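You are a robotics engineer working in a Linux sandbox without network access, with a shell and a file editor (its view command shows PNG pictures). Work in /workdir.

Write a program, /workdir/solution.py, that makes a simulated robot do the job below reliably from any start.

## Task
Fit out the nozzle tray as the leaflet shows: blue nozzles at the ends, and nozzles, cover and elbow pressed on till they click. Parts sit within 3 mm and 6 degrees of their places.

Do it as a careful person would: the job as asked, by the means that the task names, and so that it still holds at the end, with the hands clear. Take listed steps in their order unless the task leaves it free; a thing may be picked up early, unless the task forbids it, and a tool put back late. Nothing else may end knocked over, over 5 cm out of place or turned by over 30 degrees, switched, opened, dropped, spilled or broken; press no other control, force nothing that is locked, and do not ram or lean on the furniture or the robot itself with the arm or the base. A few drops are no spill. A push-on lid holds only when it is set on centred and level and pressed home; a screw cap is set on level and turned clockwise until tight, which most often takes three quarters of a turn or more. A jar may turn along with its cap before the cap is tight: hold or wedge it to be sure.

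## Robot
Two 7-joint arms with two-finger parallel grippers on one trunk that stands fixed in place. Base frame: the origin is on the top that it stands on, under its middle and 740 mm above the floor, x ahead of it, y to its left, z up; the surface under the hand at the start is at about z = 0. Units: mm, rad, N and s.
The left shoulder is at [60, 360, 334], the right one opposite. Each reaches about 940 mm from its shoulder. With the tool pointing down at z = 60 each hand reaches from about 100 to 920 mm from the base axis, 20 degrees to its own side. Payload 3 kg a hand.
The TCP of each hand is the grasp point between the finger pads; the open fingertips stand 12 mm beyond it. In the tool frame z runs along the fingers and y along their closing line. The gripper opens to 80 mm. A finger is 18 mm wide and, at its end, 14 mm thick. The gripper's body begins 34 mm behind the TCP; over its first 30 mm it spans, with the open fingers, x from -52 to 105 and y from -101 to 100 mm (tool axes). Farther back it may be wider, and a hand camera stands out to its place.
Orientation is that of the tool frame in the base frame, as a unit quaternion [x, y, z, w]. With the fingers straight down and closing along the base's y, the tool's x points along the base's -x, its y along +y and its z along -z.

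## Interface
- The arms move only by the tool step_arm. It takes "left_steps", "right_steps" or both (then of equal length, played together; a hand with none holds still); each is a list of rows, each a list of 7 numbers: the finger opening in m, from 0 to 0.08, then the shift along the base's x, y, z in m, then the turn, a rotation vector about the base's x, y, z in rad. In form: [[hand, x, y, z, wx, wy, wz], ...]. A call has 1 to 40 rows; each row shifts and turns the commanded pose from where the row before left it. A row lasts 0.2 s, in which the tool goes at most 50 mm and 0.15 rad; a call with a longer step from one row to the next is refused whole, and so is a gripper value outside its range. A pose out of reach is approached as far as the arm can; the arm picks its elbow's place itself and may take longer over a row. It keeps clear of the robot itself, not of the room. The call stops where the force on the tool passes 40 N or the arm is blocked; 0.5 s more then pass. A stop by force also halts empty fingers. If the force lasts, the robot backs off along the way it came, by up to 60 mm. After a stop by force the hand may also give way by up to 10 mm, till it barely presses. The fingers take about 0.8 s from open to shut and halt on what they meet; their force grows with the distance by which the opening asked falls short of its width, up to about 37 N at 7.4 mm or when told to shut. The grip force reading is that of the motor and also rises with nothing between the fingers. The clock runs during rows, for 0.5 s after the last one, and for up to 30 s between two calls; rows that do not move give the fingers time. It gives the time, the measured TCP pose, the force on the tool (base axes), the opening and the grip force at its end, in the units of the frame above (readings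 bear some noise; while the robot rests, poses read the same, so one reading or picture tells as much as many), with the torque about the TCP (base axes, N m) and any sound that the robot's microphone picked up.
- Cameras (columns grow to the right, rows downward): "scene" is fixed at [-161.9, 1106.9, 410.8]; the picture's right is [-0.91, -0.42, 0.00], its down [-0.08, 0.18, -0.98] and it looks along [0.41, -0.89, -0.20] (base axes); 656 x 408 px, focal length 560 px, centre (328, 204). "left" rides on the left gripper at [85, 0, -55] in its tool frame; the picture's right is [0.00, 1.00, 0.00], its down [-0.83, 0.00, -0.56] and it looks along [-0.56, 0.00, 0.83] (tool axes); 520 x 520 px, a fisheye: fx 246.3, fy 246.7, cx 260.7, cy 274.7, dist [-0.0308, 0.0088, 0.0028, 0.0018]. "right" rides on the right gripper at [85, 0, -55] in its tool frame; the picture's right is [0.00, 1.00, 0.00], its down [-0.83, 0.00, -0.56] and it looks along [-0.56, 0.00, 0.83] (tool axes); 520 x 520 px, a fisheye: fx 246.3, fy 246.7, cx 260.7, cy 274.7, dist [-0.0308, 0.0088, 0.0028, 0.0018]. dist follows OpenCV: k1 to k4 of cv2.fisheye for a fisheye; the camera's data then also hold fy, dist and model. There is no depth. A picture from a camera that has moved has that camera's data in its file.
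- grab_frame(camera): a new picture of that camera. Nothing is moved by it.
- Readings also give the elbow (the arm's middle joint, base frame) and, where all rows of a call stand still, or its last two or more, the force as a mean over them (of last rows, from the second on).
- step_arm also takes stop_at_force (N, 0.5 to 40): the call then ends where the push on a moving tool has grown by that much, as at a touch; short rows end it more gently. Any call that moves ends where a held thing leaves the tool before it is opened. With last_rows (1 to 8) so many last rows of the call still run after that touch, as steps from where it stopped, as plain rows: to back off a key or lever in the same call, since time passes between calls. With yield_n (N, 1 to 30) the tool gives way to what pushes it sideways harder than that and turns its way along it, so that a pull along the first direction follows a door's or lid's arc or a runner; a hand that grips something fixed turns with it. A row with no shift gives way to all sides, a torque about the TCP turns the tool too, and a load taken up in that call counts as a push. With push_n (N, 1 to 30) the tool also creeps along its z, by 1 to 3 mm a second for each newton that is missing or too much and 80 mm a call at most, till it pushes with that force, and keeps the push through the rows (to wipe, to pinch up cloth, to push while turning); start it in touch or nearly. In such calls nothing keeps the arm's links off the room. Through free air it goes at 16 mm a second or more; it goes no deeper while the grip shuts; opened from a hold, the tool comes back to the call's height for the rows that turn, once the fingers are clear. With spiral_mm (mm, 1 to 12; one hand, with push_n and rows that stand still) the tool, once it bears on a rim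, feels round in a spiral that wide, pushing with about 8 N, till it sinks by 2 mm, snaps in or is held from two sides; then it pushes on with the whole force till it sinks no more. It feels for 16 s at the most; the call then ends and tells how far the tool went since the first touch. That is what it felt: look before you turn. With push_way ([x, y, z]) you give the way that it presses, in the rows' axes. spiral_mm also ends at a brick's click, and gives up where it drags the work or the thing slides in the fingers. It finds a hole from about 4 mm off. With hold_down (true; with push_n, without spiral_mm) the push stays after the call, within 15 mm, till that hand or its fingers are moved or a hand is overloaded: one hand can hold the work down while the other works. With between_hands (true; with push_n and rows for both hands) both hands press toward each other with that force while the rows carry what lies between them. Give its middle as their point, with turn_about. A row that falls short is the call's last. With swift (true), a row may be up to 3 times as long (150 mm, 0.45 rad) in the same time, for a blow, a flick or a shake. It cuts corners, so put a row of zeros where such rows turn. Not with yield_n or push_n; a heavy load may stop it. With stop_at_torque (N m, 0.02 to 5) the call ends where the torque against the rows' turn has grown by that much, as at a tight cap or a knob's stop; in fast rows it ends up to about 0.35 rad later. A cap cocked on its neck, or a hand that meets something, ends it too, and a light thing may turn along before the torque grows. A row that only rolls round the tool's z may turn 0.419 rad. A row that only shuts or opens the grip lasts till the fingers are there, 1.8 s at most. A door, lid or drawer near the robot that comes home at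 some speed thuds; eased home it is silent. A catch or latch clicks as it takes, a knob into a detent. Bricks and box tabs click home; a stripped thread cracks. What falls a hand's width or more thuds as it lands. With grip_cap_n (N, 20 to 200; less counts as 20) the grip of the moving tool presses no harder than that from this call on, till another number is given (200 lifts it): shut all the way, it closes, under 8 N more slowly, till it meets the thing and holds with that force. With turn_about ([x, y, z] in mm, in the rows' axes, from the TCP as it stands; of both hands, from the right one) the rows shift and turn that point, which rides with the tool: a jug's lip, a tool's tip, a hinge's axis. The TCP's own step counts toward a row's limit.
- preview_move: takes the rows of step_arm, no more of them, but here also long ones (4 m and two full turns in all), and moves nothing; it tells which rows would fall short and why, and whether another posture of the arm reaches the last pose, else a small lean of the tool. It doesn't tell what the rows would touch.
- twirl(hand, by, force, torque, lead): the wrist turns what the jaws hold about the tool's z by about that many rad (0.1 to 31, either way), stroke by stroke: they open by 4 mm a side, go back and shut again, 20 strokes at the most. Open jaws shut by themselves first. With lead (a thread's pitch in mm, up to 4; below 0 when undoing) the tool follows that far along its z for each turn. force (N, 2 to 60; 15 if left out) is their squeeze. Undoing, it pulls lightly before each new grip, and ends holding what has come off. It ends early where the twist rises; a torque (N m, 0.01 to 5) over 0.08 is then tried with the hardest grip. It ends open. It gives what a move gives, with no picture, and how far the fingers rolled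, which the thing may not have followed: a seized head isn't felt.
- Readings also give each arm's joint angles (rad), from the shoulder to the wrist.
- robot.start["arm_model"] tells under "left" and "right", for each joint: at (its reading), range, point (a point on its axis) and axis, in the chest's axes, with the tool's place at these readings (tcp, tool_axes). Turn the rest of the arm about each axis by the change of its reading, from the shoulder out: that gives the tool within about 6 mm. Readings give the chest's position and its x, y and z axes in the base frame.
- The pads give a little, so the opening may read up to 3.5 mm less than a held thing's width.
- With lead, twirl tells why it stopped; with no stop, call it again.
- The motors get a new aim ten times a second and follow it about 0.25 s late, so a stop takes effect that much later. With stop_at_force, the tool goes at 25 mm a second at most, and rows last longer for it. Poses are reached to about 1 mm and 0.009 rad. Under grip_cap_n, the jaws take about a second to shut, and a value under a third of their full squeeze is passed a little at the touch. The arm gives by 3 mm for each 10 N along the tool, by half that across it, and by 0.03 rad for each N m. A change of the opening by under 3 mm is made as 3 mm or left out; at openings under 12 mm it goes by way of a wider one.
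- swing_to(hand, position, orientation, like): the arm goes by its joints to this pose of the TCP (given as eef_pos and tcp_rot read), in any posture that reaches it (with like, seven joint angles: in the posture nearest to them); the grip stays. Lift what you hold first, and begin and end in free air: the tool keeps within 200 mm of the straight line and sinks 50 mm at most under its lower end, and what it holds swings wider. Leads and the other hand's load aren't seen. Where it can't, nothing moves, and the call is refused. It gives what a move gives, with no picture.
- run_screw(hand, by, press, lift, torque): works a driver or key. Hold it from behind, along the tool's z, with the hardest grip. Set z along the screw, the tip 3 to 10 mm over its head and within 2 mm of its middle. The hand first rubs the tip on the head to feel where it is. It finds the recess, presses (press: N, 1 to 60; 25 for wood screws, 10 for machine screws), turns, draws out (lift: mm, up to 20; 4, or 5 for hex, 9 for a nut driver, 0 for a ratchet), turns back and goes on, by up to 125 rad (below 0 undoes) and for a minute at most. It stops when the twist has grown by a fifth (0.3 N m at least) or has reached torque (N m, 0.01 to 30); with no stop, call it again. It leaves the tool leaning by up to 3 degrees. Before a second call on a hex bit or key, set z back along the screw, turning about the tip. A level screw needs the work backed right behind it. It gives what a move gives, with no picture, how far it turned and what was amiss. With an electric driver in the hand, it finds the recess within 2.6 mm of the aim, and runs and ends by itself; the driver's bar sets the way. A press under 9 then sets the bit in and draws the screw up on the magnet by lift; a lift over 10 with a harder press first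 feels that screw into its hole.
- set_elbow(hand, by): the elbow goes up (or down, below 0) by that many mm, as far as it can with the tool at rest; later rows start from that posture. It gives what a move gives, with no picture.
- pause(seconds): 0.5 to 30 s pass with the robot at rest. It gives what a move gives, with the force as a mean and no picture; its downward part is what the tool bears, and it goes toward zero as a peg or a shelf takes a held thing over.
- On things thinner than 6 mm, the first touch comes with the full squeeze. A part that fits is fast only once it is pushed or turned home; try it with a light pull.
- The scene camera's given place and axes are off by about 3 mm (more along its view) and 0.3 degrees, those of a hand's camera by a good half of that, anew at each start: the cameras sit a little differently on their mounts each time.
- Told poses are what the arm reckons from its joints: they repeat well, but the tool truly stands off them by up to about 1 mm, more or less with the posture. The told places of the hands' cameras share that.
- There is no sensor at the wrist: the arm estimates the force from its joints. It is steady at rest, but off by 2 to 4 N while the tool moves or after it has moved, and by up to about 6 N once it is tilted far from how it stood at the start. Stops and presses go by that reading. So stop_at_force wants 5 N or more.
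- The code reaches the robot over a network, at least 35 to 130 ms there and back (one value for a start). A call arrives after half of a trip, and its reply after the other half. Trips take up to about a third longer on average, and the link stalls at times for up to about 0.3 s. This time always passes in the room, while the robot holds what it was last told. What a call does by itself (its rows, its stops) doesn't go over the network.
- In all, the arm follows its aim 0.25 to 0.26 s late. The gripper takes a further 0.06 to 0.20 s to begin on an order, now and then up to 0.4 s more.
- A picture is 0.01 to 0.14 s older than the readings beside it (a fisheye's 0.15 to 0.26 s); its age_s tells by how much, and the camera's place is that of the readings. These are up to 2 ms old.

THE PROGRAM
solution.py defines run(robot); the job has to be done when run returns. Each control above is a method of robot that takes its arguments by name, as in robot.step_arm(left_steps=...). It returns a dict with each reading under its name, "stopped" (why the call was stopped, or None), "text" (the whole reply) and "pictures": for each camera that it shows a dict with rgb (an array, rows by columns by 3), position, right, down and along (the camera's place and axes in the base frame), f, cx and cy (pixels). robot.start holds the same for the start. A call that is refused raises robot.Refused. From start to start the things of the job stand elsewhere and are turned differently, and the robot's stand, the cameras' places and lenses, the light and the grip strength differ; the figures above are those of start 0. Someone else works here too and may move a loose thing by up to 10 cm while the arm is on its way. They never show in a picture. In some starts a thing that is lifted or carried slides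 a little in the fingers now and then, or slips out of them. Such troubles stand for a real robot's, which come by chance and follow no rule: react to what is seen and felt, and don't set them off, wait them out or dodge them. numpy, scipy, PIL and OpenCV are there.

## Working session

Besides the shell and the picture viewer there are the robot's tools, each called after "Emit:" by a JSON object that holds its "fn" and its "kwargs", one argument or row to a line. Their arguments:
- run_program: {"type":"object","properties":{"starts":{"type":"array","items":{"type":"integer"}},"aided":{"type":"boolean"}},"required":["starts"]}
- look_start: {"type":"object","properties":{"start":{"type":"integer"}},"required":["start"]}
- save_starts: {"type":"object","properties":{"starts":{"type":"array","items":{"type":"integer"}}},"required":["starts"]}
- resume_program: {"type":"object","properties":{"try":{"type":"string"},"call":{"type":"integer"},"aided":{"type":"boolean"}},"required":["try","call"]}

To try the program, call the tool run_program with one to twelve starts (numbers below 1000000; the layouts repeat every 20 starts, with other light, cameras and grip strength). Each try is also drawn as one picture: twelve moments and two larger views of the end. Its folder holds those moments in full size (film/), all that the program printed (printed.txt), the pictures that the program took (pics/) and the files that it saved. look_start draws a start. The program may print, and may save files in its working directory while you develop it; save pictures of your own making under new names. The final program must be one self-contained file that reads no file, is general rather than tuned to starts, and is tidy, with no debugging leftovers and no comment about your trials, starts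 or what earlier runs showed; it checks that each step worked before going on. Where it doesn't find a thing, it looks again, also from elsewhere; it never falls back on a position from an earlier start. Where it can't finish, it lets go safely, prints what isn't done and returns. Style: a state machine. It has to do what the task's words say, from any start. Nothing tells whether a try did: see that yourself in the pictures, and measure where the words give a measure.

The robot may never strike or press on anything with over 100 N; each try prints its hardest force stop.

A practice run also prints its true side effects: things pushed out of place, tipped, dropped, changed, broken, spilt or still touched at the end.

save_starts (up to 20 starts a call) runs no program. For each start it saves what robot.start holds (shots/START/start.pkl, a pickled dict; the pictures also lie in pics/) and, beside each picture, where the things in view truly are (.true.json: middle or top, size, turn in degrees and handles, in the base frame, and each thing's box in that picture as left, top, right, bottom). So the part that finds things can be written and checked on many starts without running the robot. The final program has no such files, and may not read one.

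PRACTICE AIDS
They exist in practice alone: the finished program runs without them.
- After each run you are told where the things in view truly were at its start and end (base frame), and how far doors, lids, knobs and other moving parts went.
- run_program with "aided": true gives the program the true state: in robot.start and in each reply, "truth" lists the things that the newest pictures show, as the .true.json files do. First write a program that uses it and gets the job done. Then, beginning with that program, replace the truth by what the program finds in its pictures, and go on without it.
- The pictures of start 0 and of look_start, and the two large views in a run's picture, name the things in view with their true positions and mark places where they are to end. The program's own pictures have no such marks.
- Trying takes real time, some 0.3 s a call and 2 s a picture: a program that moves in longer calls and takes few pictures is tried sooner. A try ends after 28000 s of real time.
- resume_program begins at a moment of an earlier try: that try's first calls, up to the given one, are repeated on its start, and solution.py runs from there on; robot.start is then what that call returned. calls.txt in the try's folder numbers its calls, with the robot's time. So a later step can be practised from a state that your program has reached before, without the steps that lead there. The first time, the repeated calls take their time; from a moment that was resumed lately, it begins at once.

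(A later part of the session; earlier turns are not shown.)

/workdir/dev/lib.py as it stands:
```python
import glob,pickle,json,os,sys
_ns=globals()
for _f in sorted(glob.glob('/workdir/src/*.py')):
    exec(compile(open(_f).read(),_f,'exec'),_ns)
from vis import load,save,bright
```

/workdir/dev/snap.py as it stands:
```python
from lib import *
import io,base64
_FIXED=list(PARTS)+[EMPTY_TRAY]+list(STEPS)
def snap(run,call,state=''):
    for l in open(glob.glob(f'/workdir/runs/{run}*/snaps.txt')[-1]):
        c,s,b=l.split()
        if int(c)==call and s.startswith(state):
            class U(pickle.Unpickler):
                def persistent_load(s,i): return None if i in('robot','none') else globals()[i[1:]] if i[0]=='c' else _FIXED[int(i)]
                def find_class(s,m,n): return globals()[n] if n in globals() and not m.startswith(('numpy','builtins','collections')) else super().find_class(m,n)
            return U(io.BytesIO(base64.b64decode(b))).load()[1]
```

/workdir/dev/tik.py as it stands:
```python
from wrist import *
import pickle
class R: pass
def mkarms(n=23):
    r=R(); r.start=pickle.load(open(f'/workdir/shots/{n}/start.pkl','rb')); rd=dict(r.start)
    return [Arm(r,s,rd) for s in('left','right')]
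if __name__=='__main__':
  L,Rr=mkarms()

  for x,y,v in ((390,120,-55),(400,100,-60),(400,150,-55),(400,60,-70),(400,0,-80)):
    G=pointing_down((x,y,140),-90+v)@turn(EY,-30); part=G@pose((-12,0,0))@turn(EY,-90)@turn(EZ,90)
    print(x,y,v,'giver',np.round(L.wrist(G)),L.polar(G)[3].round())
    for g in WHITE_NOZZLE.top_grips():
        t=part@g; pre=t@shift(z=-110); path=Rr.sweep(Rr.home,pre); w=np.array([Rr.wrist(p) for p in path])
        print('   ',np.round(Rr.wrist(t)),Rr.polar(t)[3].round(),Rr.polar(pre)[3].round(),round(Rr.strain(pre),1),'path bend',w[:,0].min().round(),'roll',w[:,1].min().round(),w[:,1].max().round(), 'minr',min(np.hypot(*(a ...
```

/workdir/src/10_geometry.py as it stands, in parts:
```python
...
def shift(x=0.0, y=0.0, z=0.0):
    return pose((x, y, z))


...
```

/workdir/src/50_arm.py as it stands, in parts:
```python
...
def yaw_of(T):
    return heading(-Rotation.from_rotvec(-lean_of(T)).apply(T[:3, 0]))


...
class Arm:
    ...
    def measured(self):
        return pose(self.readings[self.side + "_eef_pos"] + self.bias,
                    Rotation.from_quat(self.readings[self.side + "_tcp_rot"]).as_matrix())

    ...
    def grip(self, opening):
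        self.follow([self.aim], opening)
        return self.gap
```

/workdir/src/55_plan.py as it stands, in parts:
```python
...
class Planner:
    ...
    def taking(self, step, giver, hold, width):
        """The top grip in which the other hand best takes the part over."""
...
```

Emit:
{"fn": "run_program", "kwargs": {
  "starts": [69,70,71,74,77,96]
}}

```text
start 69: the program ran to its end; ended at 1026 s after 476 calls; force stops 0; side effects: none; picture: runs/062_start69/film.png
truly, at the start (base frame, mm): tray liner middle [440.0, 180.0, 30.0], turned -90.0 degrees; splash cone middle [381.0, -1.0, 23.0], turned 32.0 degrees; white drip nozzle middle [363.0, 277.0, 20.0], turned 152.0 degrees; white drip nozzle middle [340.0, 212.0, 28.0], turned -90.0 degrees; blue drip nozzle middle [370.0, 243.0, 20.0], turned -44.0 degrees; white drip nozzle middle [340.0, 168.0, 28.0], turned -90.0 degrees; white drip nozzle middle [373.0, 92.0, 20.0], turned -81.0 degrees; blue drip nozzle middle [340.0, 124.0, 28.0], turned -90.0 degrees; tray cover middle [440.0, -200.0, 25.0], turned -90.0 degrees; feed elbow middle [365.0, -262.0, 20.0], turned -124.0 degrees; tray leaflet middle [621.0, -19.0, 133.0], turned -92.0 degrees; tray kit board middle [335.0, -10.0, 16.0], turned -90.0 degrees
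truly, at the end (base frame, mm): tray cover middle [251.0, -10.0, 65.0], turned -90.0 degrees; feed elbow middle [250.0, -20.0, 83.0], turned -90.0 degrees
cone: it does not sit in its seat
The tray is fitted out.

start 70: the program ran to its end; ended at 1018 s after 522 calls; force stops 0; side effects: none; picture: runs/062_start70/film.png
truly, at the start (base frame, mm): tray liner middle [440.0, 80.0, 30.0], turned -90.0 degrees; splash cone middle [350.0, -168.0, 23.0], turned 67.0 degrees; white drip nozzle middle [370.0, 236.0, 20.0], turned 87.0 degrees; white drip nozzle middle [384.0, 130.0, 20.0], turned 31.0 degrees; blue drip nozzle middle [309.0, 174.0, 20.0], turned 126.0 degrees; white drip nozzle middle [362.0, 56.0, 20.0], turned 103.0 degrees; white drip nozzle middle [347.0, -91.0, 20.0], turned 129.0 degrees; blue drip nozzle middle [375.0, -4.0, 20.0], turned 65.0 degrees; tray cover middle [440.0, -300.0, 25.0], turned -90.0 degrees; feed elbow middle [374.0, -339.0, 20.0], turned -8.0 degrees; tray leaflet middle [628.0, -130.0, 133.0], turned -89.0 degrees; tray kit board middle [335.0, -110.0, 16.0], turned -90.0 degrees; nozzle tray middle [250.0, -110.0, 35.0], turned -90.0 degrees
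truly, at the end (base frame, mm): tray cover middle [251.0, -110.0, 65.0], turned -90.0 degrees; feed elbow middle [251.0, -120.0, 83.0], turned -90.0 degrees
The tray is fitted out.

start 71: the program ran to its end; ended at 1118 s after 509 calls; force stops 0; side effects: none; picture: runs/062_start71/film.png
truly, at the start (base frame, mm): tray liner middle [440.0, 80.0, 30.0], turned -90.0 degrees; splash cone middle [325.0, -142.0, 23.0], turned -173.0 degrees; white drip nozzle middle [334.0, 240.0, 20.0], turned 160.0 degrees; white drip nozzle middle [340.0, 112.0, 28.0], turned -90.0 degrees; blue drip nozzle middle [315.0, 184.0, 20.0], turned 51.0 degrees; white drip nozzle middle [340.0, 68.0, 28.0], turned -90.0 degrees; white drip nozzle middle [343.0, -89.0, 20.0], turned -87.0 degrees; blue drip nozzle middle [336.0, -61.0, 20.0], turned -38.0 degrees; tray cover middle [440.0, -300.0, 25.0], turned -90.0 degrees; feed elbow middle [370.0, -404.0, 20.0], turned 52.0 degrees; tray leaflet middle [615.0, -155.0, 133.0], turned -91.0 degrees; tray kit board middle [335.0, -110.0, 16.0], turned -90.0 degrees; nozzle tray middle [250.0, -110.0, 35.0], turned -90.0 degrees
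truly, at the end (base frame, mm): tray cover middle [251.0, -111.0, 65.0], turned -90.0 degrees; feed elbow middle [251.0, -121.0, 83.0], turned -90.0 degrees
liner: the left arm was halted: stopped in row 5 (left hand): the held thing left the tool; the commanded pose is now the measured one
blue nozzle: the right arm was halted: stopped in row 7 (right hand): the held thing left the tool; the commanded pose is now the measured one
The tray is fitted out.

start 74: the program ran to its end; ended at 242 s after 96 calls; force stops 1, the hardest at 206 N; side effects: wt nozzle1 is still touched; picture: runs/062_start74/film.png
truly, at the start (base frame, mm): tray liner middle [440.0, 180.0, 30.0], turned -90.0 degrees; splash cone middle [334.0, -192.0, 23.0], turned -27.0 degrees; white drip nozzle middle [367.0, 291.0, 20.0], turned -142.0 degrees; white drip nozzle middle [387.0, 238.0, 20.0], turned -118.0 degrees; blue drip nozzle middle [311.0, 276.0, 20.0], turned -121.0 degrees; white drip nozzle middle [340.0, 168.0, 28.0], turned -90.0 degrees; white drip nozzle middle [353.0, 22.0, 20.0], turned 45.0 degrees; blue drip nozzle middle [360.0, 47.0, 20.0], turned -161.0 degrees; tray cover middle [440.0, -200.0, 25.0], turned -90.0 degrees; feed elbow middle [368.0, -310.0, 20.0], turned -116.0 degrees; tray leaflet middle [618.0, -9.0, 133.0], turned -91.0 degrees; tray kit board middle [335.0, -10.0, 16.0], turned -90.0 degrees; nozzle tray middle [250.0, -10.0, 35.0], turned -90.0 degrees
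truly, at the end (base frame, mm): tray liner middle [250.0, -9.0, 40.0], turned -90.0 degrees; splash cone middle [334.0, -192.0, 23.0], turned -27.0 degrees; white drip nozzle middle [368.0, 290.0, 20.0], turned -52.0 degrees; white drip nozzle middle [343.0, -599.0, 292.0], turned 77.0 degrees; blue drip nozzle middle [310.0, 277.0, 20.0], turned 149.0 degrees; white drip nozzle middle [250.0, 70.0, 38.0], turned -51.0 degrees; white drip nozzle middle [351.0, 23.0, 20.0], turned 134.0 degrees; blue drip nozzle middle [360.0, 49.0, 20.0], turned 110.0 degrees; tray cover middle [440.0, -200.0, 25.0], turned -90.0 degrees; feed elbow middle [368.0, -310.0, 20.0], turned -116.0 degrees; tray leaflet middle [624.0, -25.0, 133.0], turned -92.0 degrees; tray kit board middle [335.0, -10.0, 16.0], turned -90.0 degrees
white nozzle: the left arm was halted: stopped (left hand): the force on the tool passed its limit at 206 N (the readings are from after the stop); the commanded pose is now the measured one
white nozzle: 0.0845 is not a number from 0 to 0.08
white nozzle: 0.0845 is not a number from 0 to 0.08
white nozzle: 0.0845 is not a number from 0 to 0.08
white nozzle: 0.0845 is not a number from 0 to 0.08
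white nozzle: 0.0845 is not a number from 0 to 0.08
white nozzle: 0.0845 is not a number from 0 to 0.08
white nozzle: 0.0845 is not a number from 0 to 0.08
white nozzle: 0.0845 is not a number from 0 to 0.08
At the end: 0.0845 is not a number from 0 to 0.08
At the end: 0.0845 is not a number from 0 to 0.08
Not done: white nozzle, white nozzle, white nozzle, blue nozzle, blue nozzle, cone, cover, elbow

start 77: the program ran to its end; ended at 1103 s after 505 calls; force stops 0; side effects: none; picture: runs/062_start77/film.png
truly, at the start (base frame, mm): tray liner middle [440.0, 80.0, 30.0], turned -90.0 degrees; splash cone middle [345.0, -78.0, 23.0], turned 168.0 degrees; white drip nozzle middle [358.0, 252.0, 20.0], turned -140.0 degrees; white drip nozzle middle [340.0, 112.0, 28.0], turned -90.0 degrees; blue drip nozzle middle [382.0, 182.0, 20.0], turned 98.0 degrees; white drip nozzle middle [372.0, 43.0, 20.0], turned 104.0 degrees; white drip nozzle middle [381.0, -7.0, 20.0], turned -95.0 degrees; blue drip nozzle middle [340.0, 24.0, 28.0], turned -90.0 degrees; tray cover middle [440.0, -300.0, 25.0], turned -90.0 degrees; feed elbow middle [322.0, -405.0, 20.0], turned 169.0 degrees; tray leaflet middle [616.0, -80.0, 133.0], turned -90.0 degrees; tray kit board middle [335.0, -110.0, 16.0], turned -90.0 degrees; nozzle tray middle [250.0, -110.0, 35.0], turned -90.0 degrees
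truly, at the end (base frame, mm): tray cover middle [251.0, -111.0, 65.0], turned -90.0 degrees; feed elbow middle [251.0, -121.0, 83.0], turned -90.0 degrees
The tray is fitted out.

start 96: the program ran to its end; ended at 1343 s after 589 calls; force stops 0; side effects: none; picture: runs/062_start96/film.png
truly, at the start (base frame, mm): tray liner middle [440.0, -20.0, 30.0], turned -90.0 degrees; splash cone middle [330.0, -410.0, 23.0], turned 2.0 degrees; white drip nozzle middle [340.0, 153.0, 20.0], turned 175.0 degrees; white drip nozzle middle [315.0, 60.0, 20.0], turned 49.0 degrees; blue drip nozzle middle [369.0, 97.0, 20.0], turned -11.0 degrees; white drip nozzle middle [377.0, -31.0, 20.0], turned -128.0 degrees; white drip nozzle middle [381.0, -108.0, 20.0], turned 130.0 degrees; blue drip nozzle middle [340.0, -76.0, 28.0], turned -90.0 degrees; tray cover middle [440.0, -400.0, 25.0], turned -90.0 degrees; feed elbow middle [348.0, -490.0, 20.0], turned 142.0 degrees; tray leaflet middle [626.0, -249.0, 133.0], turned -90.0 degrees; tray kit board middle [335.0, -210.0, 16.0], turned -90.0 degrees; nozzle tray middle [250.0, -210.0, 35.0], turned -90.0 degrees
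truly, at the end (base frame, mm): tray cover middle [251.0, -211.0, 65.0], turned -90.0 degrees; feed elbow middle [250.0, -221.0, 83.0], turned -90.0 degrees
cone: it does not sit in its seat
cone: it does not sit in its seat
cone: the fingers met something 7 mm early
cone: it does not sit in its seat
The tray is fitted out.
```

```bash
cd /workdir; tail -75 runs/062_start74/trace.txt | cut -c1-220; tail -25 runs/062_start74/calls.txt | cut -c1-200; ls runs/062_start74 runs/062_start74/film
```

```text
   view 16 right wring tool [250.2  70.2  57.1] aimerr [0.3 0.7 2.2]
   fit find_in_hand drip sup 0.81 at [250.7  69.8  36.3] d [ 0.  0. -0.]
   fit find_in_hand drip sup 0.75 at [251.9  69.   37.3] d [-0.2  0.2 -0. ]
   hold [ 0.4 -0.  20.8] change [-0. -0.  0.] [-0.  -0.  -0.1]
== push_home [white nozzle] t=157.8 call=54
   push right  at [250.2  70.1  56.9] goal [249.9  69.5  52.9] F [-2.1, -1.8, 11.9] gap 14.8   
   push right  at [250.2  70.1  56.9] goal [249.9  69.5  50.9] F [-2.7, -3.3, 16.8] gap 14.8   
   push right  at [250.2  70.1  55.3] goal [249.9  69.5  48.9] F [-3.0, -3.7, 18.5] gap 14.8 snap  
   push right  at [250.1  70.1  55.3] goal [249.9  69.5  53.3] F [-1.4, 0.3, 7.2] gap 14.8   
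== release [white nozzle] t=163.0 call=58
   grip right  at [250.1  70.   55.2] goal [249.9  69.5  53.3] F [-1.5, -0.1, 2.2] gap 19.8   
   joints right [250.  70.  77.] yaw 145 lean 1 [ 1.5  0.3 -0.3  2.5  0.2  0.4 -1.5]
== press [white nozzle] t=166.2 call=60
   joints right [250.  69.  78.] yaw 145 lean 0 [ 1.5  0.3 -0.3  2.5  0.2  0.4 -1.5]
   feel right {'stop_at_force': 8} at [250.6  69.4  65.4] goal [250.4  69.1  60.5] F [-1.0, -0.5, 1.8] gap 0.0  the force on the tool changed by as much as was as 
   push right  at [250.6  69.6  65.3] goal [250.5  69.1  63.4] F [-1.6, -1.7, 6.8] gap 0.0   
   push right  at [250.7  69.6  65.3] goal [250.5  69.1  61.4] F [-1.6, -1.5, 11.2] gap 0.0   
   push right  at [251.   69.9  65.1] goal [250.5  69.1  59.4] F [-2.3, -3.1, 16.4] gap 0.0   
   push right  at [251.   69.6  65.1] goal [250.5  69.1  63.2] F [-1.2, -0.1, 6.2] gap 0.0   
   joints right [250.  69.  78.] yaw 145 lean 0 [ 1.5  0.3 -0.3  2.5  0.2  0.4 -1.5]
== check_tray [white nozzle] t=175.8 call=67
   joints right [250.  69. 100.] yaw 144 lean 0 [ 1.5  0.2 -0.3  2.5  0.2  0.4 -1.5]
   view 17 right check_tray tool [249.9  69.3  99.7] aimerr [-0.4  0.1 -0.2]
   fit lifted_end None sup 0.90 at [250.4  -9.9  -0.2] d [-0.9  0.3 -0.2]
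   fit lifted_end None sup 0.85 at [250.4 -10.   -0.1] d [-0.9  1.4 -2.7]
   fit lifted_end None sup 0.72 at [250.6  -9.7   0.1] d [-0.7 -0.7 -2.6]
== check [white nozzle] t=176.8 call=69
   joints right [250.  69. 100.] yaw 144 lean 0 [ 1.5  0.2 -0.3  2.5  0.2  0.4 -1.5]
   view 18 right check tool [250.1  69.4  99.6] aimerr [-0.2  0.2 -0.3]
   fit check drip sup 0.83 at [250.6  69.8  33.9] d [ 0.3 -0.3  0.4]
== choose [white nozzle] t=179.6 call=71
   part [386.1 238.2  19.6] up=False sc=0.76 grip right cost 4.1 w8.0 o15 at [379.1 224.3  25.8] yaw 63 lean 0 room 2.8 cpu 50.6
== inspect [white nozzle] t=179.6 call=71
   joints right [413. 292. 105.] yaw 63 lean 0 [ 1.4  0.9 -0.5  1.3  0.5  1.  -0.2]
   view 19 right inspect tool [413.1 291.6 105.6] aimerr [-0.2 -0.1  0.5]
   fit inspect drip sup 0.81 at [385.2 236.1  17.8] d [ 0.7  1.2 -1.8]
   part [386.5 238.7  19.8] up=False sc=0.73 grip right cost 3.6 w8.0 o15 at [379.3 224.9  25.8] yaw 62 lean 0 room 3.0 cpu 2.8
== approach [white nozzle] t=213.0 call=73
   joints right [379. 225.  68.] yaw 62 lean 0 [ 1.5  0.8 -0.5  1.7  0.5  0.8 -0.3]
   view 20 right approach tool [379.  225.   67.8] aimerr [-0.1  0.2  0. ]
   fit approach drip sup 0.84 at [385.  235.4  19.9] d [ 0.2 -0.1  0. ]
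== pick [white nozzle] t=217.7 call=75
   joints right [380. 225.  60.] yaw 63 lean 0 [ 1.5  0.8 -0.5  1.7  0.5  0.7 -0.3]
   feel right {'stop_at_force': 8} at [379.9 224.4  26.4] goal [379.6 224.8  25.9] F [-0.7, -0.1, 3.2] gap 15.2   
   grip right  at [379.8 224.4  26.3] goal [379.6 224.8  25.9] F [-0.7, -0.1, 3.2] gap 7.0   
   joints right [380. 224.  56.] yaw 63 lean 0 [ 1.5  0.8 -0.5  1.7  0.5  0.7 -0.3]
== route [white nozzle] t=224.6 call=79
== hand_over [white nozzle] t=224.6 call=79
   joints right [410. -60. 135.] yaw 90 lean 0 [ 1.4  0.1 -0.7  2.5  0.2  0.5 -1. ]
   joints right [410. -60. 135.] yaw 90 lean 45 [ 1.   0.1 -0.4  2.6  1.7  0.7 -2.5]
   !! Trouble the left arm was halted: stopped (left hand): the force on the tool passed its limit at 206 N (the readings are from after the stop); the commanded pose is now the measured one
== recover [white nozzle] t=232.8 call=82
   !! Refused 0.0845 is not a number from 0 to 0.08
== recover [white nozzle] t=232.8 call=83
   !! Refused 0.0845 is not a number from 0 to 0.08
== recover [white nozzle] t=232.8 call=84
   !! Refused 0.0845 is not a number from 0 to 0.08
== recover [white nozzle] t=232.8 call=85
   !! Refused 0.0845 is not a number from 0 to 0.08
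== recover [white nozzle] t=232.8 call=86
   !! Refused 0.0845 is not a number from 0 to 0.08
== recover [white nozzle] t=232.8 call=87
   !! Refused 0.0845 is not a number from 0 to 0.08
== recover [white nozzle] t=232.8 call=88
   !! Refused 0.0845 is not a number from 0 to 0.08
== recover [white nozzle] t=232.8 call=89
   !! Refused 0.0845 is not a number from 0 to 0.08
== finish [white nozzle] t=232.8 call=90
   joints right [410. -59. 166.] yaw 90 lean 45 [ 1.   0.  -0.4  2.6  1.6  0.6 -2.4]
== lay_down [white nozzle] t=235.0 call=91
   !! Refused 0.0845 is not a number from 0 to 0.08
   joints right [380. -59. 270.] yaw 90 lean 0 [ 0.8 -0.2 -0.1  2.5 -0.   0.9 -0.8]
   swing right [ 0.8 -0.2 -0.1  2.5 -0.   0.9 -0.8] -> [ 0.8 -0.2 -0.   2.5  0.   0.9 -0.8] err [-0.1  0.1  0.2]
   joints right [ 330. -600.  300.] yaw 0 lean 0 [-0.2 -0.6 -0.5  2.7 -0.3  1.  -0.5]
END 241.8 ['white nozzle', 'white nozzle', 'white nozzle', 'blue nozzle', 'blue nozzle', 'cone', 'cover', 'elbow']
62 169.9 s step_arm
63 171.3 s step_arm
64 172.7 s step_arm
65 174.0 s step_arm
66 174.8 s step_arm
67 175.8 s step_arm
68 176.8 s step_arm
69 176.8 s grab_frame
70 179.6 s step_arm
71 179.7 s grab_frame
72 213.0 s step_arm
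73 213.1 s grab_frame
74 217.7 s step_arm
75 217.8 s grab_frame
76 218.8 s step_arm
77 222.0 s step_arm
78 223.0 s step_arm
79 224.6 s step_arm
80 227.2 s step_arm
81 229.2 s step_arm
82 232.8 s swing_to
83 235.0 s step_arm
84 237.3 s step_arm
85 238.2 s swing_to
86 241.8 s step_arm
runs/062_start74:
calls.txt
film
film.png
pics
printed.txt
snaps.txt
solution.py
trace.txt
views.pkl

runs/062_start74/film:
00_0s.png
01_12s.png
02_53s.png
03_59s.png
04_72s.png
05_91s.png
06_135s.png
07_152s.png
08_170s.png
09_180s.png
10_225s.png
11_242s.png
```

View /workdir/runs/062_start74/film.png

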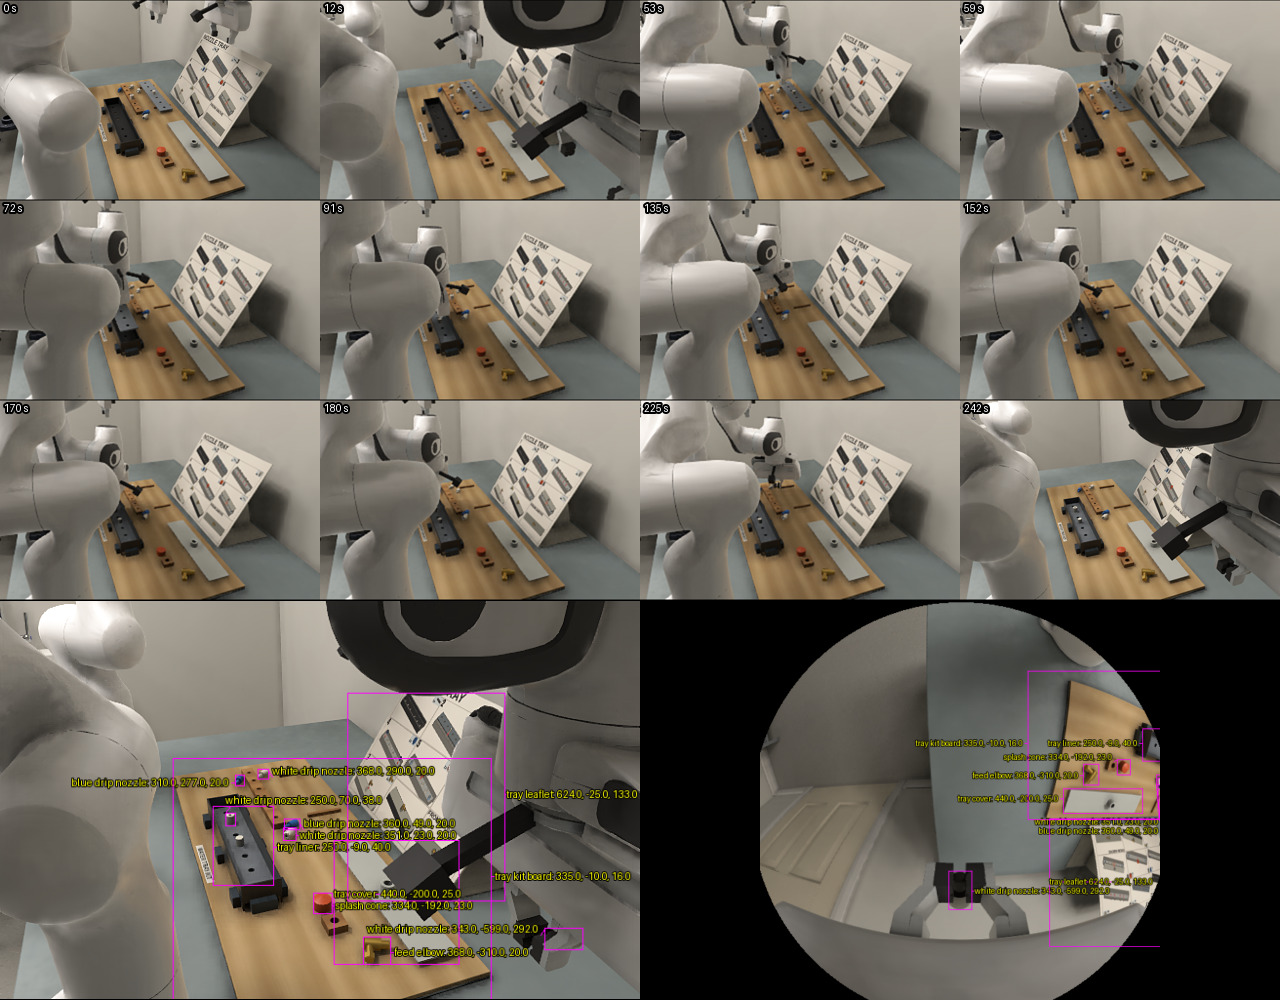

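```bash
cd /workdir/dev; ls; cat > t74.py <<'E'
from snap import *
np.set_printoptions(suppress=True,precision=2,linewidth=200)
for c,s in ((79,'hand_over'),(82,'recover'),(90,'finish')):
    j=snap('062_start74',c,s); r=j.left.readings
    print(s,{k:v for k,v in r.items() if k.startswith(('left','right')) and 'rot' not in k})
    print(r.get('text','')[:600])
print(j.scene.leaflet, j.hold)
print(r.get('arm_model'))
E
python t74.py; grep -h "swing left .*-> .*\[-1\.[0-9] " ../runs/06*/trace.txt ../runs/05[789]*/trace.txt | awk '{$1=$1};1' | sed 's/err.*//' | sort | uniq -c | sort -rn | head -60
```

```text
audit.py
base.py
build.sh
cls.py
col.py
collect.py
db.py
dims.py
dims2.py
e0.py
e1.py
inject.py
inject_plates.py
inject_small.py
inner.py
kin.py
lib.py
lint.py
maps.py
mkset.py
only_ce.py
only_survey.py
resume.sh
sheet.py
show.py
snap.py
stat.py
sub.py
t1.py
t10.py
t11.py
t12.py
t13.py
t2.py
t20.py
t21.py
t3.py
t4.py
t5.py
t6.py
t7.py
t8.py
t9.py
tcal.py
tcal2.py
tcone.py
telbow.py
tfall.py
tfall1.py
tfind.py
tflip.py
thand.py
thome.py
tik.py
tik2.py
tkit.py
tlift.py
tlike.py
top.py
tplan.py
tplate.py
tr.sh
trace.py
tseat.py
tsmall1.py
tsmoke.py
ttake.py
ttray.py
views.py
vis.py
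wrist.py
z1.py
z2.py
z3.py
zoom.py
hand_over {'left_eef_pos': [330.9, 601.2, 300.4], 'left_ft_force': [0.3, 0.3, 0.4], 'left_ft_torque': [-0.01, -0.06, 0.09], 'left_finger_gap': 80.0, 'left_grasp_force': 0.1, 'left_joint angles': [-0.394, -0.571, -0.323, 2.684, -0.208, 1.012, -0.559], 'left_elbow': [-47.1, 344.3, 642.1], 'right_eef_pos': [378.3, 225.2, 56.8], 'right_ft_force': [-1.0, -1.0, -0.7], 'right_ft_torque': [0.07, -0.22, 0.03], 'right_finger_gap': 7.0, 'right_grasp_force': 30.2, 'right_joint angles': [1.487, 0.812, -0.461, 1.709, 0.496, 0.738, -0.323], 'right_elbow': [120.0, -84.0, 498.0], "left joints allow a turn about the tool's z of": [3.84, -3.665], "right joints allow a turn about the tool's z of": [2.618, -4.014], 'left_mean force': [0.25, 0.29, 0.43], 'right_mean force': [-0.68, -0.09, 3.17]}
time_s: 224.6
left_eef_pos: [330.9, 601.2, 300.4]
left_tcp_rot: [0.0, 1.0, 0.001, -0.001]
left_ft_force: [0.3, 0.3, 0.4]
left_ft_torque: [-0.01, -0.06, 0.09]
left_finger_gap: 80.0
left_grasp_force: 0.1
left_joint angles: [-0.394, -0.571, -0.323, 2.684, -0.208, 1.012, -0.559]
left_elbow: [-47.1, 344.3, 642.1]
right_eef_pos: [378.3, 225.2, 56.8]
right_tcp_rot: [-0.523, 0.852, 0.0, 0.001]
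right_ft_force: [-1.0, -1.0, -0.7]
right_ft_torque: [0.07, -0.22, 0.03]
right_finger_gap: 7.0
right_grasp_force: 30.2
right_joint angles: [1.487, 0.812, -0.461, 1.709, 0.496, 0.738, -0.323]
right_elbow: [120.0, 
recover {'left_eef_pos': [581.4, 168.4, 281.5], 'left_ft_force': [0.7, -1.6, 2.9], 'left_ft_torque': [0.4, -0.11, -0.05], 'left_finger_gap': 80.0, 'left_grasp_force': 0.0, 'left_joint angles': [-0.579, 0.284, 0.775, 1.993, 0.552, 1.218, -1.323], 'left_elbow': [212.9, 390.9, 621.1], 'right_eef_pos': [408.6, -57.8, 136.1], 'right_ft_force': [0.1, -0.4, 0.1], 'right_ft_torque': [0.07, -0.21, 0.17], 'right_finger_gap': 6.8, 'right_grasp_force': 29.5, 'right_joint angles': [1.042, 0.115, -0.436, 2.583, 1.677, 0.668, -2.47], 'right_elbow': [146.0, -281.9, 639.1], "left joints allow a turn about the tool's z of": [3.84, -3.665], "right joints allow a turn about the tool's z of": [4.538, -1.047], 'left_mean force': [0.25, 0.29, 0.43], 'right_mean force': [-0.68, -0.09, 3.17]}
time_s: 232.8
left_eef_pos: [581.4, 168.4, 281.5]
left_tcp_rot: [0.546, 0.755, -0.358, 0.059]
left_ft_force: [0.7, -1.6, 2.9]
left_ft_torque: [0.4, -0.11, -0.05]
left_finger_gap: 80.0
left_grasp_force: 0.0
left_joint angles: [-0.579, 0.284, 0.775, 1.993, 0.552, 1.218, -1.323]
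left_elbow: [212.9, 390.9, 621.1]
right_eef_pos: [408.6, -57.8, 136.1]
right_tcp_rot: [0.653, -0.652, -0.272, -0.271]
right_ft_force: [0.1, -0.4, 0.1]
right_ft_torque: [0.07, -0.21, 0.17]
right_finger_gap: 6.8
right_grasp_force: 29.5
right_joint angles: [1.042, 0.115, -0.436, 2.583, 1.677, 0.668, -2.47]
right_elbow: [146.
finish {'left_eef_pos': [581.4, 168.4, 281.5], 'left_ft_force': [0.7, -1.6, 2.9], 'left_ft_torque': [0.4, -0.11, -0.05], 'left_finger_gap': 80.0, 'left_grasp_force': 0.0, 'left_joint angles': [-0.579, 0.284, 0.775, 1.993, 0.552, 1.218, -1.323], 'left_elbow': [212.9, 390.9, 621.1], 'right_eef_pos': [408.6, -57.8, 136.1], 'right_ft_force': [0.1, -0.4, 0.1], 'right_ft_torque': [0.07, -0.21, 0.17], 'right_finger_gap': 6.8, 'right_grasp_force': 29.5, 'right_joint angles': [1.042, 0.115, -0.436, 2.583, 1.677, 0.668, -2.47], 'right_elbow': [146.0, -281.9, 639.1], "left joints allow a turn about the tool's z of": [3.84, -3.665], "right joints allow a turn about the tool's z of": [4.538, -1.047], 'left_mean force': [0.25, 0.29, 0.43], 'right_mean force': [-0.68, -0.09, 3.17]}
time_s: 232.8
left_eef_pos: [581.4, 168.4, 281.5]
left_tcp_rot: [0.546, 0.755, -0.358, 0.059]
left_ft_force: [0.7, -1.6, 2.9]
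left_ft_torque: [0.4, -0.11, -0.05]
left_finger_gap: 80.0
left_grasp_force: 0.0
left_joint angles: [-0.579, 0.284, 0.775, 1.993, 0.552, 1.218, -1.323]
left_elbow: [212.9, 390.9, 621.1]
right_eef_pos: [408.6, -57.8, 136.1]
right_tcp_rot: [0.653, -0.652, -0.272, -0.271]
right_ft_force: [0.1, -0.4, 0.1]
right_ft_torque: [0.07, -0.21, 0.17]
right_finger_gap: 6.8
right_grasp_force: 29.5
right_joint angles: [1.042, 0.115, -0.436, 2.583, 1.677, 0.668, -2.47]
right_elbow: [146.
[[ -0.01   0.89   0.45 525.3 ]
 [ -1.    -0.01  -0.01 -11.32]
 [  0.    -0.45   0.89   0.  ]
 [  0.     0.     0.     1.  ]] [[ -0.    -0.    -1.   -12.16]
 [  1.    -0.    -0.    -0.05]
 [ -0.    -1.     0.     6.48]
 [  0.     0.     0.     1.  ]]
{'left': {'at': [-0.08395, -0.17069, -0.02182, 2.37155, -0.00436, 0.94038, -0.10332], 'range': [[-2.86234, 2.86234], [-1.72788, 1.72788], [-2.86234, 2.86234], [0.10472, 3.03687], [-2.86234, 2.86234], [-0.57596, 3.12414], [-3.64774, 2.07694]], 'point': [[60.0, 360.0, 0.0], [60.0, 360.0, 0.0], [6.5, 355.5, 311.4], [87.4, 364.1, 325.5], [444.3, 401.3, 165.8], [444.3, 401.3, 165.8], [531.8, 410.4, 58.8]], 'axis': [[0.0, 0.0, -1.0], [-0.0839, 0.9965, 0.0], [0.1692, 0.0143, -0.9855], [-0.1054, 0.9944, -0.0037], [-0.8036, -0.083, 0.5893], [-0.1029, 0.9947, -0.0002], [-0.0001, 0.0002, 1.0]], 'slides': [False, False, False, False, False, False, False], 'tcp': [531.8, 410.4, -41.2], 'tool_axes': [[-1.0, 0.0003, -0.0001], [0.0003, 1.0, -0.0002], [0.0001, -0.0002, -1.0]]}, 'right': {'at': [0.40335, 0.11135, 0.08919, 1.94534, -0.01152, 1.08594, 0.4955], 'range': [[-2.86234, 2.86234], [-1.72788, 1.72788], [-2.86234, 2.86234], [0.10472, 3.03687], [-2.86234, 2.86234], [-0.57596, 3.12414], [-3.64774, 2.07694]], 'point': [[60.0, -360.0, 0.0], [60.0, -360.0, 0.0], [92.3, -346.2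, 314.1], [164.5, -307.4, 305.0], [497.3, -127.9, 198.7], [497.3, -127.9, 198.7], [574.6, -85.9, 91.7]], 'axis': [[0.0, 0.0, 1.0], [-0.3926, 0.9197, 0.0], [0.1021, 0.0436, 0.9938], [-0.4723, 0.8814, 0.0099], [0.7774, 0.4219, -0.4666], [-0.4771, 0.8788, -0.0003], [-0.0003, -0.0005, -1.0]], 'slides': [False, False, False, False, False, False, False], 'tcp': [574.6, -86.0, -8.3], 'tool_axes': [[-1.0, -0.0019, 0.0003], [-0.0019, 1.0, -0.0005], [-0.0003, -0.0005, -1.0]]}}
     11 swing left [-0.3 -0.6 -0.4 2.7 -0.3 1. -0.5] -> [-1.3 1. 1.9 2.6 -0.7 0.5 1.1] 
      7 swing left [-0.7 -0.5 -0. 2.7 -0. 1. -0.7] -> [-1.3 1. 1.9 2.6 -0.7 0.5 1.1] 
      4 swing left [-0.7 -0.6 -0. 2.7 -0. 1. -0.7] -> [-1.3 1. 1.9 2.6 -0.7 0.5 1.1] 
      3 swing left [-0.8 -0.6 0.1 2.7 0.1 1. -0.8] -> [-1.3 1. 1.9 2.6 -0.7 0.5 1.1] 
      3 swing left [-0.4 -0.6 -0.3 2.7 -0.2 1. -0.6] -> [-1.3 1. 1.9 2.6 -0.7 0.5 1.1] 
      3 swing left [-0.2 -0.6 -0.5 2.7 -0.3 1. -0.4] -> [-1.3 1. 1.9 2.6 -0.7 0.5 1.1] 
      2 swing left [-1.1 -0.6 0.3 2.7 0.2 1. -0.9] -> [-1.3 1. 1.9 2.6 -0.7 0.5 1.1] 
      2 swing left [-1. -0.6 0.3 2.7 0.2 1. -0.9] -> [-1.3 1. 1.9 2.6 -0.7 0.5 1.1] 
      2 swing left [-0.7 -0.5 -0. 2.7 -0. 1. -0.7] -> [-1.3 1. 1.9 2.6 -0.7 0.5 1. ] 
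      2 swing left [-0.7 -0.5 -0. 2.7 -0. 1. -0.7] -> [-1.3 1. 1.9 2.6 -0.6 0.5 1.1] 
      2 swing left [-0.7 -0.5 -0. 2.7 -0. 1. -0.7] -> [-1.3 1. 1.9 2.6 -0.6 0.5 1. ] 
      2 swing left [ 0.1 -0.8 -0.8 2.7 -0.6 1.1 -0.3] -> [-1.3 1. 1.9 2.6 -0.7 0.5 1.1] 
      2 swing left [ 0. -0.7 -0.7 2.7 -0.5 1.1 -0.3] -> [-1.3 1. 1.9 2.6 -0.7 0.5 1. ] 
      1 swing left [-1.2 -0.6 0.5 2.7 0.3 1. -1. ] -> [-1.5 0.7 2.1 2.7 0.1 0.4 -2.6] 
      1 swing left [-1.2 -0.6 0.5 2.7 0.3 1. -1. ] -> [-1.5 0.7 2.1 2.7 0.1 0.4 -2.5] 
      1 swing left [-1.2 -0.6 0.5 2.7 0.3 1. -1. ] -> [-1.5 0.7 2.1 2.7 0. 0.4 -2.6] 
      1 swing left [-1.2 -0.6 0.5 2.7 0.3 1. -1. ] -> [-1.3 1. 1.9 2.6 -0.7 0.5 1.1] 
      1 swing left [-1.2 -0.6 0.5 2.7 0.3 1. -1. ] -> [-1.3 1. 1.9 2.6 -0.6 0.5 1.1] 
      1 swing left [-1.2 -0.6 0.4 2.7 0.3 1. -0.9] -> [-1.3 1. 1.9 2.6 -0.7 0.5 1.1] 
      1 swing left [-1.1 -0.6 0.4 2.7 0.3 1. -0.9] -> [-1.5 0.7 2.1 2.7 0.1 0.4 -2.6] 
      1 swing left [-1.1 -0.6 0.4 2.7 0.2 1. -0.9] -> [-1.5 0.7 2.1 2.7 0.1 0.4 -2.5] 
      1 swing left [-1.1 -0.6 0.4 2.7 0.2 1. -0.9] -> [-1.3 1. 1.9 2.6 -0.7 0.5 1.1] 
      1 swing left [-1.1 -0.6 0.3 2.7 0.2 1. -0.9] -> [-1.3 1. 1.9 2.6 -0.6 0.5 1.1] 
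      1 swing left [-1. -0.6 0.3 2.7 0.2 1. -0.9] -> [-1.3 1. 1.9 2.6 -0.6 0.5 1. ] 
      1 swing left [-0.8 -0.6 0.1 2.7 0. 1. -0.8] -> [-1.3 1. 1.9 2.6 -0.7 0.5 1.1] 
      1 swing left [-0.8 -0.6 0.1 2.7 0. 1. -0.8] -> [-1.3 1. 1.9 2.6 -0.7 0.5 1. ] 
      1 swing left [-0.8 -0.6 0. 2.7 0. 1. -0.8] -> [-1.3 1. 1.9 2.6 -0.7 0.5 1.1] 
      1 swing left [-0.8 -0.6 0. 2.7 0. 1. -0.7] -> [-1.3 1. 1.9 2.6 -0.7 0.5 1. ] 
      1 swing left [-0.8 -0.5 0.1 2.7 0.1 1. -0.8] -> [-1.3 1. 1.9 2.6 -0.7 0.5 1.1] 
      1 swing left [-0.8 -0.5 0.1 2.7 0. 1. -0.8] -> [-1.3 1. 1.9 2.6 -0.7 0.5 1.1] 
      1 swing left [-0.8 -0.5 0. 2.7 0. 1. -0.7] -> [-1.3 1. 1.9 2.6 -0.7 0.5 1.1] 
      1 swing left [-0.7 -0.6 -0. 2.7 -0. 1. -0.7] -> [-1.5 0.7 2.1 2.7 0.1 0.4 -2.6] 
      1 swing left [-0.7 -0.6 -0. 2.7 -0. 1. -0.7] -> [-1.5 0.7 2.1 2.7 0. 0.4 -2.6] 
      1 swing left [-0.7 -0.6 -0. 2.7 -0. 1. -0.7] -> [-1.3 1. 1.9 2.6 -0.7 0.5 1. ] 
      1 swing left [-0.7 -0.5 0. 2.7 0. 1. -0.7] -> [-1.3 1. 1.9 2.6 -0.6 0.5 1.1] 
      1 swing left [-0.7 -0.5 -0. 2.7 0. 1. -0.7] -> [-1.5 0.7 2.1 2.7 0. 0.4 -2.7] 
      1 swing left [-0.6 -0.6 -0.2 2.7 -0.1 1. -0.7] -> [-1.3 1. 1.9 2.6 -0.7 0.5 1.1] 
      1 swing left [-0.6 -0.6 -0.1 2.7 -0.1 1. -0.7] -> [-1.3 1. 1.9 2.6 -0.7 0.5 1.1] 
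      1 swing left [-0.6 -0.6 -0.1 2.7 -0.1 1. -0.7] -> [-1.3 1. 1.9 2.6 -0.6 0.5 1.1] 
      1 swing left [-0.6 -0.6 -0.1 2.7 -0.1 1. -0.7] -> [-1.3 1. 1.9 2.6 -0.6 0.5 1. ] 
      1 swing left [-0.6 -0.5 -0.1 2.7 -0.1 1. -0.7] -> [-1.2 1. 1.8 2.6 -0.7 0.4 1.1] 
      1 swing left [-0.5 -0.6 -0.3 2.7 -0.2 1. -0.6] -> [-1.3 1. 1.9 2.6 -0.7 0.5 1.1] 
      1 swing left [-0.5 -0.6 -0.3 2.7 -0.2 1. -0.6] -> [-1.3 1. 1.9 2.6 -0.6 0.5 1.1] 
      1 swing left [-0.5 -0.6 -0.2 2.7 -0.1 1. -0.6] -> [-1.5 0.7 2.1 2.7 0.1 0.4 -2.5] 
      1 swing left [-0.5 -0.6 -0.2 2.7 -0.1 1. -0.6] -> [-1.3 1. 1.9 2.6 -0.7 0.5 1.1] 
      1 swing left [-0.5 -0.6 -0.2 2.7 -0.1 1. -0.6] -> [-1.3 1. 1.9 2.6 -0.7 0.5 1. ] 
      1 swing left [-0.4 -0.6 -0.3 2.7 -0.2 1. -0.6] -> [-1.5 0.7 2.1 2.7 0.1 0.4 -2.5] 
      1 swing left [-0.4 -0.6 -0.3 2.7 -0.2 1. -0.6] -> [-1.3 1. 1.9 2.6 -0.7 0.5 1. ] 
      1 swing left [-0.3 -0.6 -0.4 2.7 -0.3 1. -0.5] -> [-1.5 0.7 2.1 2.7 0.1 0.4 -2.6] 
      1 swing left [-0.3 -0.6 -0.4 2.7 -0.3 1. -0.5] -> [-1.3 1. 1.9 2.6 -0.6 0.5 1.1] 
      1 swing left [-0.2 -0.6 -0.5 2.7 -0.4 1.1 -0.4] -> [-1.3 1. 1.9 2.6 -0.7 0.5 1.1] 
      1 swing left [-0.2 -0.6 -0.5 2.7 -0.3 1. -0.5] -> [-1.5 0.7 2.1 2.7 0.1 0.4 -2.6] 
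      1 swing left [-0.2 -0.6 -0.5 2.7 -0.3 1. -0.5] -> [-1.3 1. 1.9 2.6 -0.6 0.5 1. ] 
      1 swing left [-0.1 -0.7 -0.6 2.7 -0.4 1.1 -0.4] -> [-1.3 1. 1.9 2.6 -0.7 0.5 1.1] 
      1 swing left [-0.1 -0.7 -0.6 2.7 -0.4 1.1 -0.4] -> [-1.3 1. 1.9 2.6 -0.7 0.5 1. ] 
      1 swing left [-0.1 -0.6 -0.6 2.7 -0.4 1.1 -0.4] -> [-1.3 1. 1.9 2.6 -0.6 0.5 1.1] 
      1 swing left [-0.1 -0.6 -0.6 2.7 -0.4 1.1 -0.4] -> [-1.3 1. 1.9 2.6 -0.6 0.5 1. ] 
      1 swing left [ 0.4 -1. -1. 2.6 -0.8 1.4 -0. ] -> [-1.3 1. 1.9 2.6 -0.6 0.5 1. ] 
      1 swing left [ 0.2 -0.8 -0.8 2.7 -0.6 1.2 -0.2] -> [-1.5 0.7 2.1 2.7 0.1 0.4 -2.6] 
      1 swing left [ 0.1 -0.8 -0.8 2.7 -0.6 1.2 -0.3] -> [-1.3 1. 1.9 2.6 -0.7 0.5 1.1] 
```

```bash
cd /workdir/dev; cat kin.py; cat tik2.py | head -50; cat thome.py | head -40; cat > t74.py <<'E'
from snap import *
np.set_printoptions(suppress=True,precision=2,linewidth=200)
j=snap('062_start74',82,'recover'); print(j.left.readings['text'][600:])
giver=j.holder; grip=j.planner.taking(j.step,giver,j.hold,j.held_gap).pose
ready=giver.measured@j.hold@grip@shift(z=-100); print(ready,yaw_of(ready))
E
python t74.py
```

```text
from lib import *
import pickle
from scipy.optimize import least_squares
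_s=pickle.load(open('/workdir/shots/23/start.pkl','rb'))
def fk(side,q,all=False):
    m=_s['arm_model'][side]; T=np.eye(4); pts=[]
    for a,p,ax,qq in zip(m['at'],m['point'],m['axis'],q):
        p=np.array(p)+(0,0,334); pts.append(apply(T,p)); T=T@pose(p)@turn(ax,np.degrees(qq-a))@pose(-p)
    T=T@pose(np.array(m['tcp'])+(0,0,334),np.array(m['tool_axes']).T)
    return (T,np.array(pts)) if all else T
RNG=np.array(_s['arm_model']['left']['range'])
def ik(side,T,like,w=0.01):
    def f(q):
        A=fk(side,q); return np.r_[(A-T)[:3,3]/100,rotation_between(A,T)*2,w*(q-like)]
    r=least_squares(f,np.clip(like,RNG[:,0]+.01,RNG[:,1]-.01),bounds=RNG.T); return r.x,np.linalg.norm(f(r.x)[:6])
def margin(q): return np.minimum(q-RNG[:,0],RNG[:,1]-q).min()
def cond(side,q):
    A=fk(side,q); J=np.array([np.r_[(fk(side,q+1e-4*e)-A)[:3,3]/300,rotation_between(A,fk(side,q+1e-4*e))]/1e-4 for e in np.eye(7)]).T
    return np.linalg.svd(J)[1][-1]
if __name__=='__main__':
  rng=np.random.default_rng(0)
  for x,y,z,v,gl in ((390,-50,125,0,45),(390,-60,140,25,40),(390,-120,140,55,30)):
    G=pointing_down((x,y,z),90+v)@turn(EY,-gl); part=G@pose((-12,0,0))@turn(EY,-90)@turn(EZ,90)
    for g in WHITE_NOZZLE.top_grips():
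        t=part@g; print((x,y,z,v,gl),'yaw',round(yaw_of(t))); sols=[]
        for k in range(25):
            q,e=ik('left',t,rng.uniform(RNG[:,0],RNG[:,1])*(.6,.6,.6,1,.8,.6,1),0.02)
            if e<.01 and abs(q[0])<2.3: sols.append((round(min(margin(q),.5)+cond('left',q),2),round(margin(q),2),round(cond('left',q),2),q.round(1).tolist(),fk('left',q,1)[1][3].round().tolist()))
        for s in sorted(sols)[::-1][:3]: print('   ',*s)
from kin import *
from tik import mkarms
L,Rr=mkarms()
def nominal(a,T):
    az,_,_,roll=a.polar(T)[:4]; return np.r_[np.radians(-a.sign*az),0,0,2.3,0,.9,np.radians(a.sign*roll-45)]
def path(a,q0,q1,G=None):
    lo=1e9; far=-1e9; near=1e9; mr=1e9
    for s in np.linspace(0,1,25):
        T,pts=fk(a.side,q0+s*(q1-q0),1); P=apply(T,hand_points(30)); lo=min(lo,P[:,2].min()); far=max(far,(P[:,0]-.5*P[:,2]).max())
        if G is not None: near=min(near,hand_shape(16).distance(apply(inverse(G),P)).min())
    return f"lowest {lo:.0f} leaflet-x {far:.0f} giver {near:.0f}"
for a,b in((L,Rr),(Rr,L)):
  qh,_=ik(a.side,a.home,nominal(a,a.home)); print('home',qh.round(1))
  for gl in(45,37.5,60):
    G=pointing_down((410,60*b.sign,135),-90*b.sign)@turn(EY,-gl); part=G@pose((-12,0,0))@turn(EY,2*gl-180)@turn(EZ,90)
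    for g in WHITE_NOZZLE.top_grips():
        t=part@g; pre=raised(t@shift(z=-100),70); like=np.array([-.6,.8,1.2,2.6,.1,-.1,-2.8 if abs(yaw_of(t))>90 else .35])
        q,e=ik(a.side,pre,like); q2,e2=ik(a.side,t,q); print(a.side,gl,round(yaw_of(t)),q.round(1),round(margin(q),2),round(margin(q2),2),round(e+e2,3),path(a,qh,q,G))
        up=pointing_down((380,0,230),-90*a.sign); q3,_=ik(a.side,raised(t,70),q2); q4,_=ik(a.side,up,nominal(a,up)); print('      back',q4.round(1),path(a,q3,q4))
  break
from db import *
for r in sys.argv[1:]:
    L=getviews(r); last=None
    for i,e in enumerate(L):
        if e['label'] not in('look_over','inspect') or not e['part'] or not KINDS[e['part'][0]].plate or i<7: continue
        k=KINDS[e['part'][0]]; tr=[t for t in e['truth'] if NM.get(t['name'])==k.name]
        if not tr: continue
        t=tr[0]; sc=scene_of(e); v=mk(e); T=sc.place(k); sh=in_sight(v.tool,apply(T,k.points)).mean()
        if sh<.75: continue
        p=Plan(v); s=[(v,sc.blockers()+own_hand(v))]; inside=p.silhouette(k.shape,T)
        f=fit_edges(k.shape,T,s,(1.5,1.5,1,.3,.3,.5))
        if t['centre']!=last: print('\n',r[4:],k.name,t['centre'],t['yaw'],end=': ')
        last=t['centre']; print(f"{f.support:.2f}/{p.likeness(k)[inside].mean():.2f}/{k.misfit(f.T,T):.1f}",end=' ')
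0, -281.9, 639.1]
chest position: [0.0, -0.0, 334.1]
chest axes: [[1.0, -0.0003, -0.0001], [0.0003, 1.0, 0.0], [0.0001, 0.0, 1.0]]
stops so far: 1, the hardest at 206 N
stopped (left hand): the force on the tool passed its limit at 206 N (the readings are from after the stop); the commanded pose is now the measured one
[[ -1.    -0.    -0.   410.27]
 [  0.     0.71  -0.71  39.26]
 [  0.    -0.71  -0.71 225.04]
 [  0.     0.     0.     1.  ]] 0.08348126476296511
```

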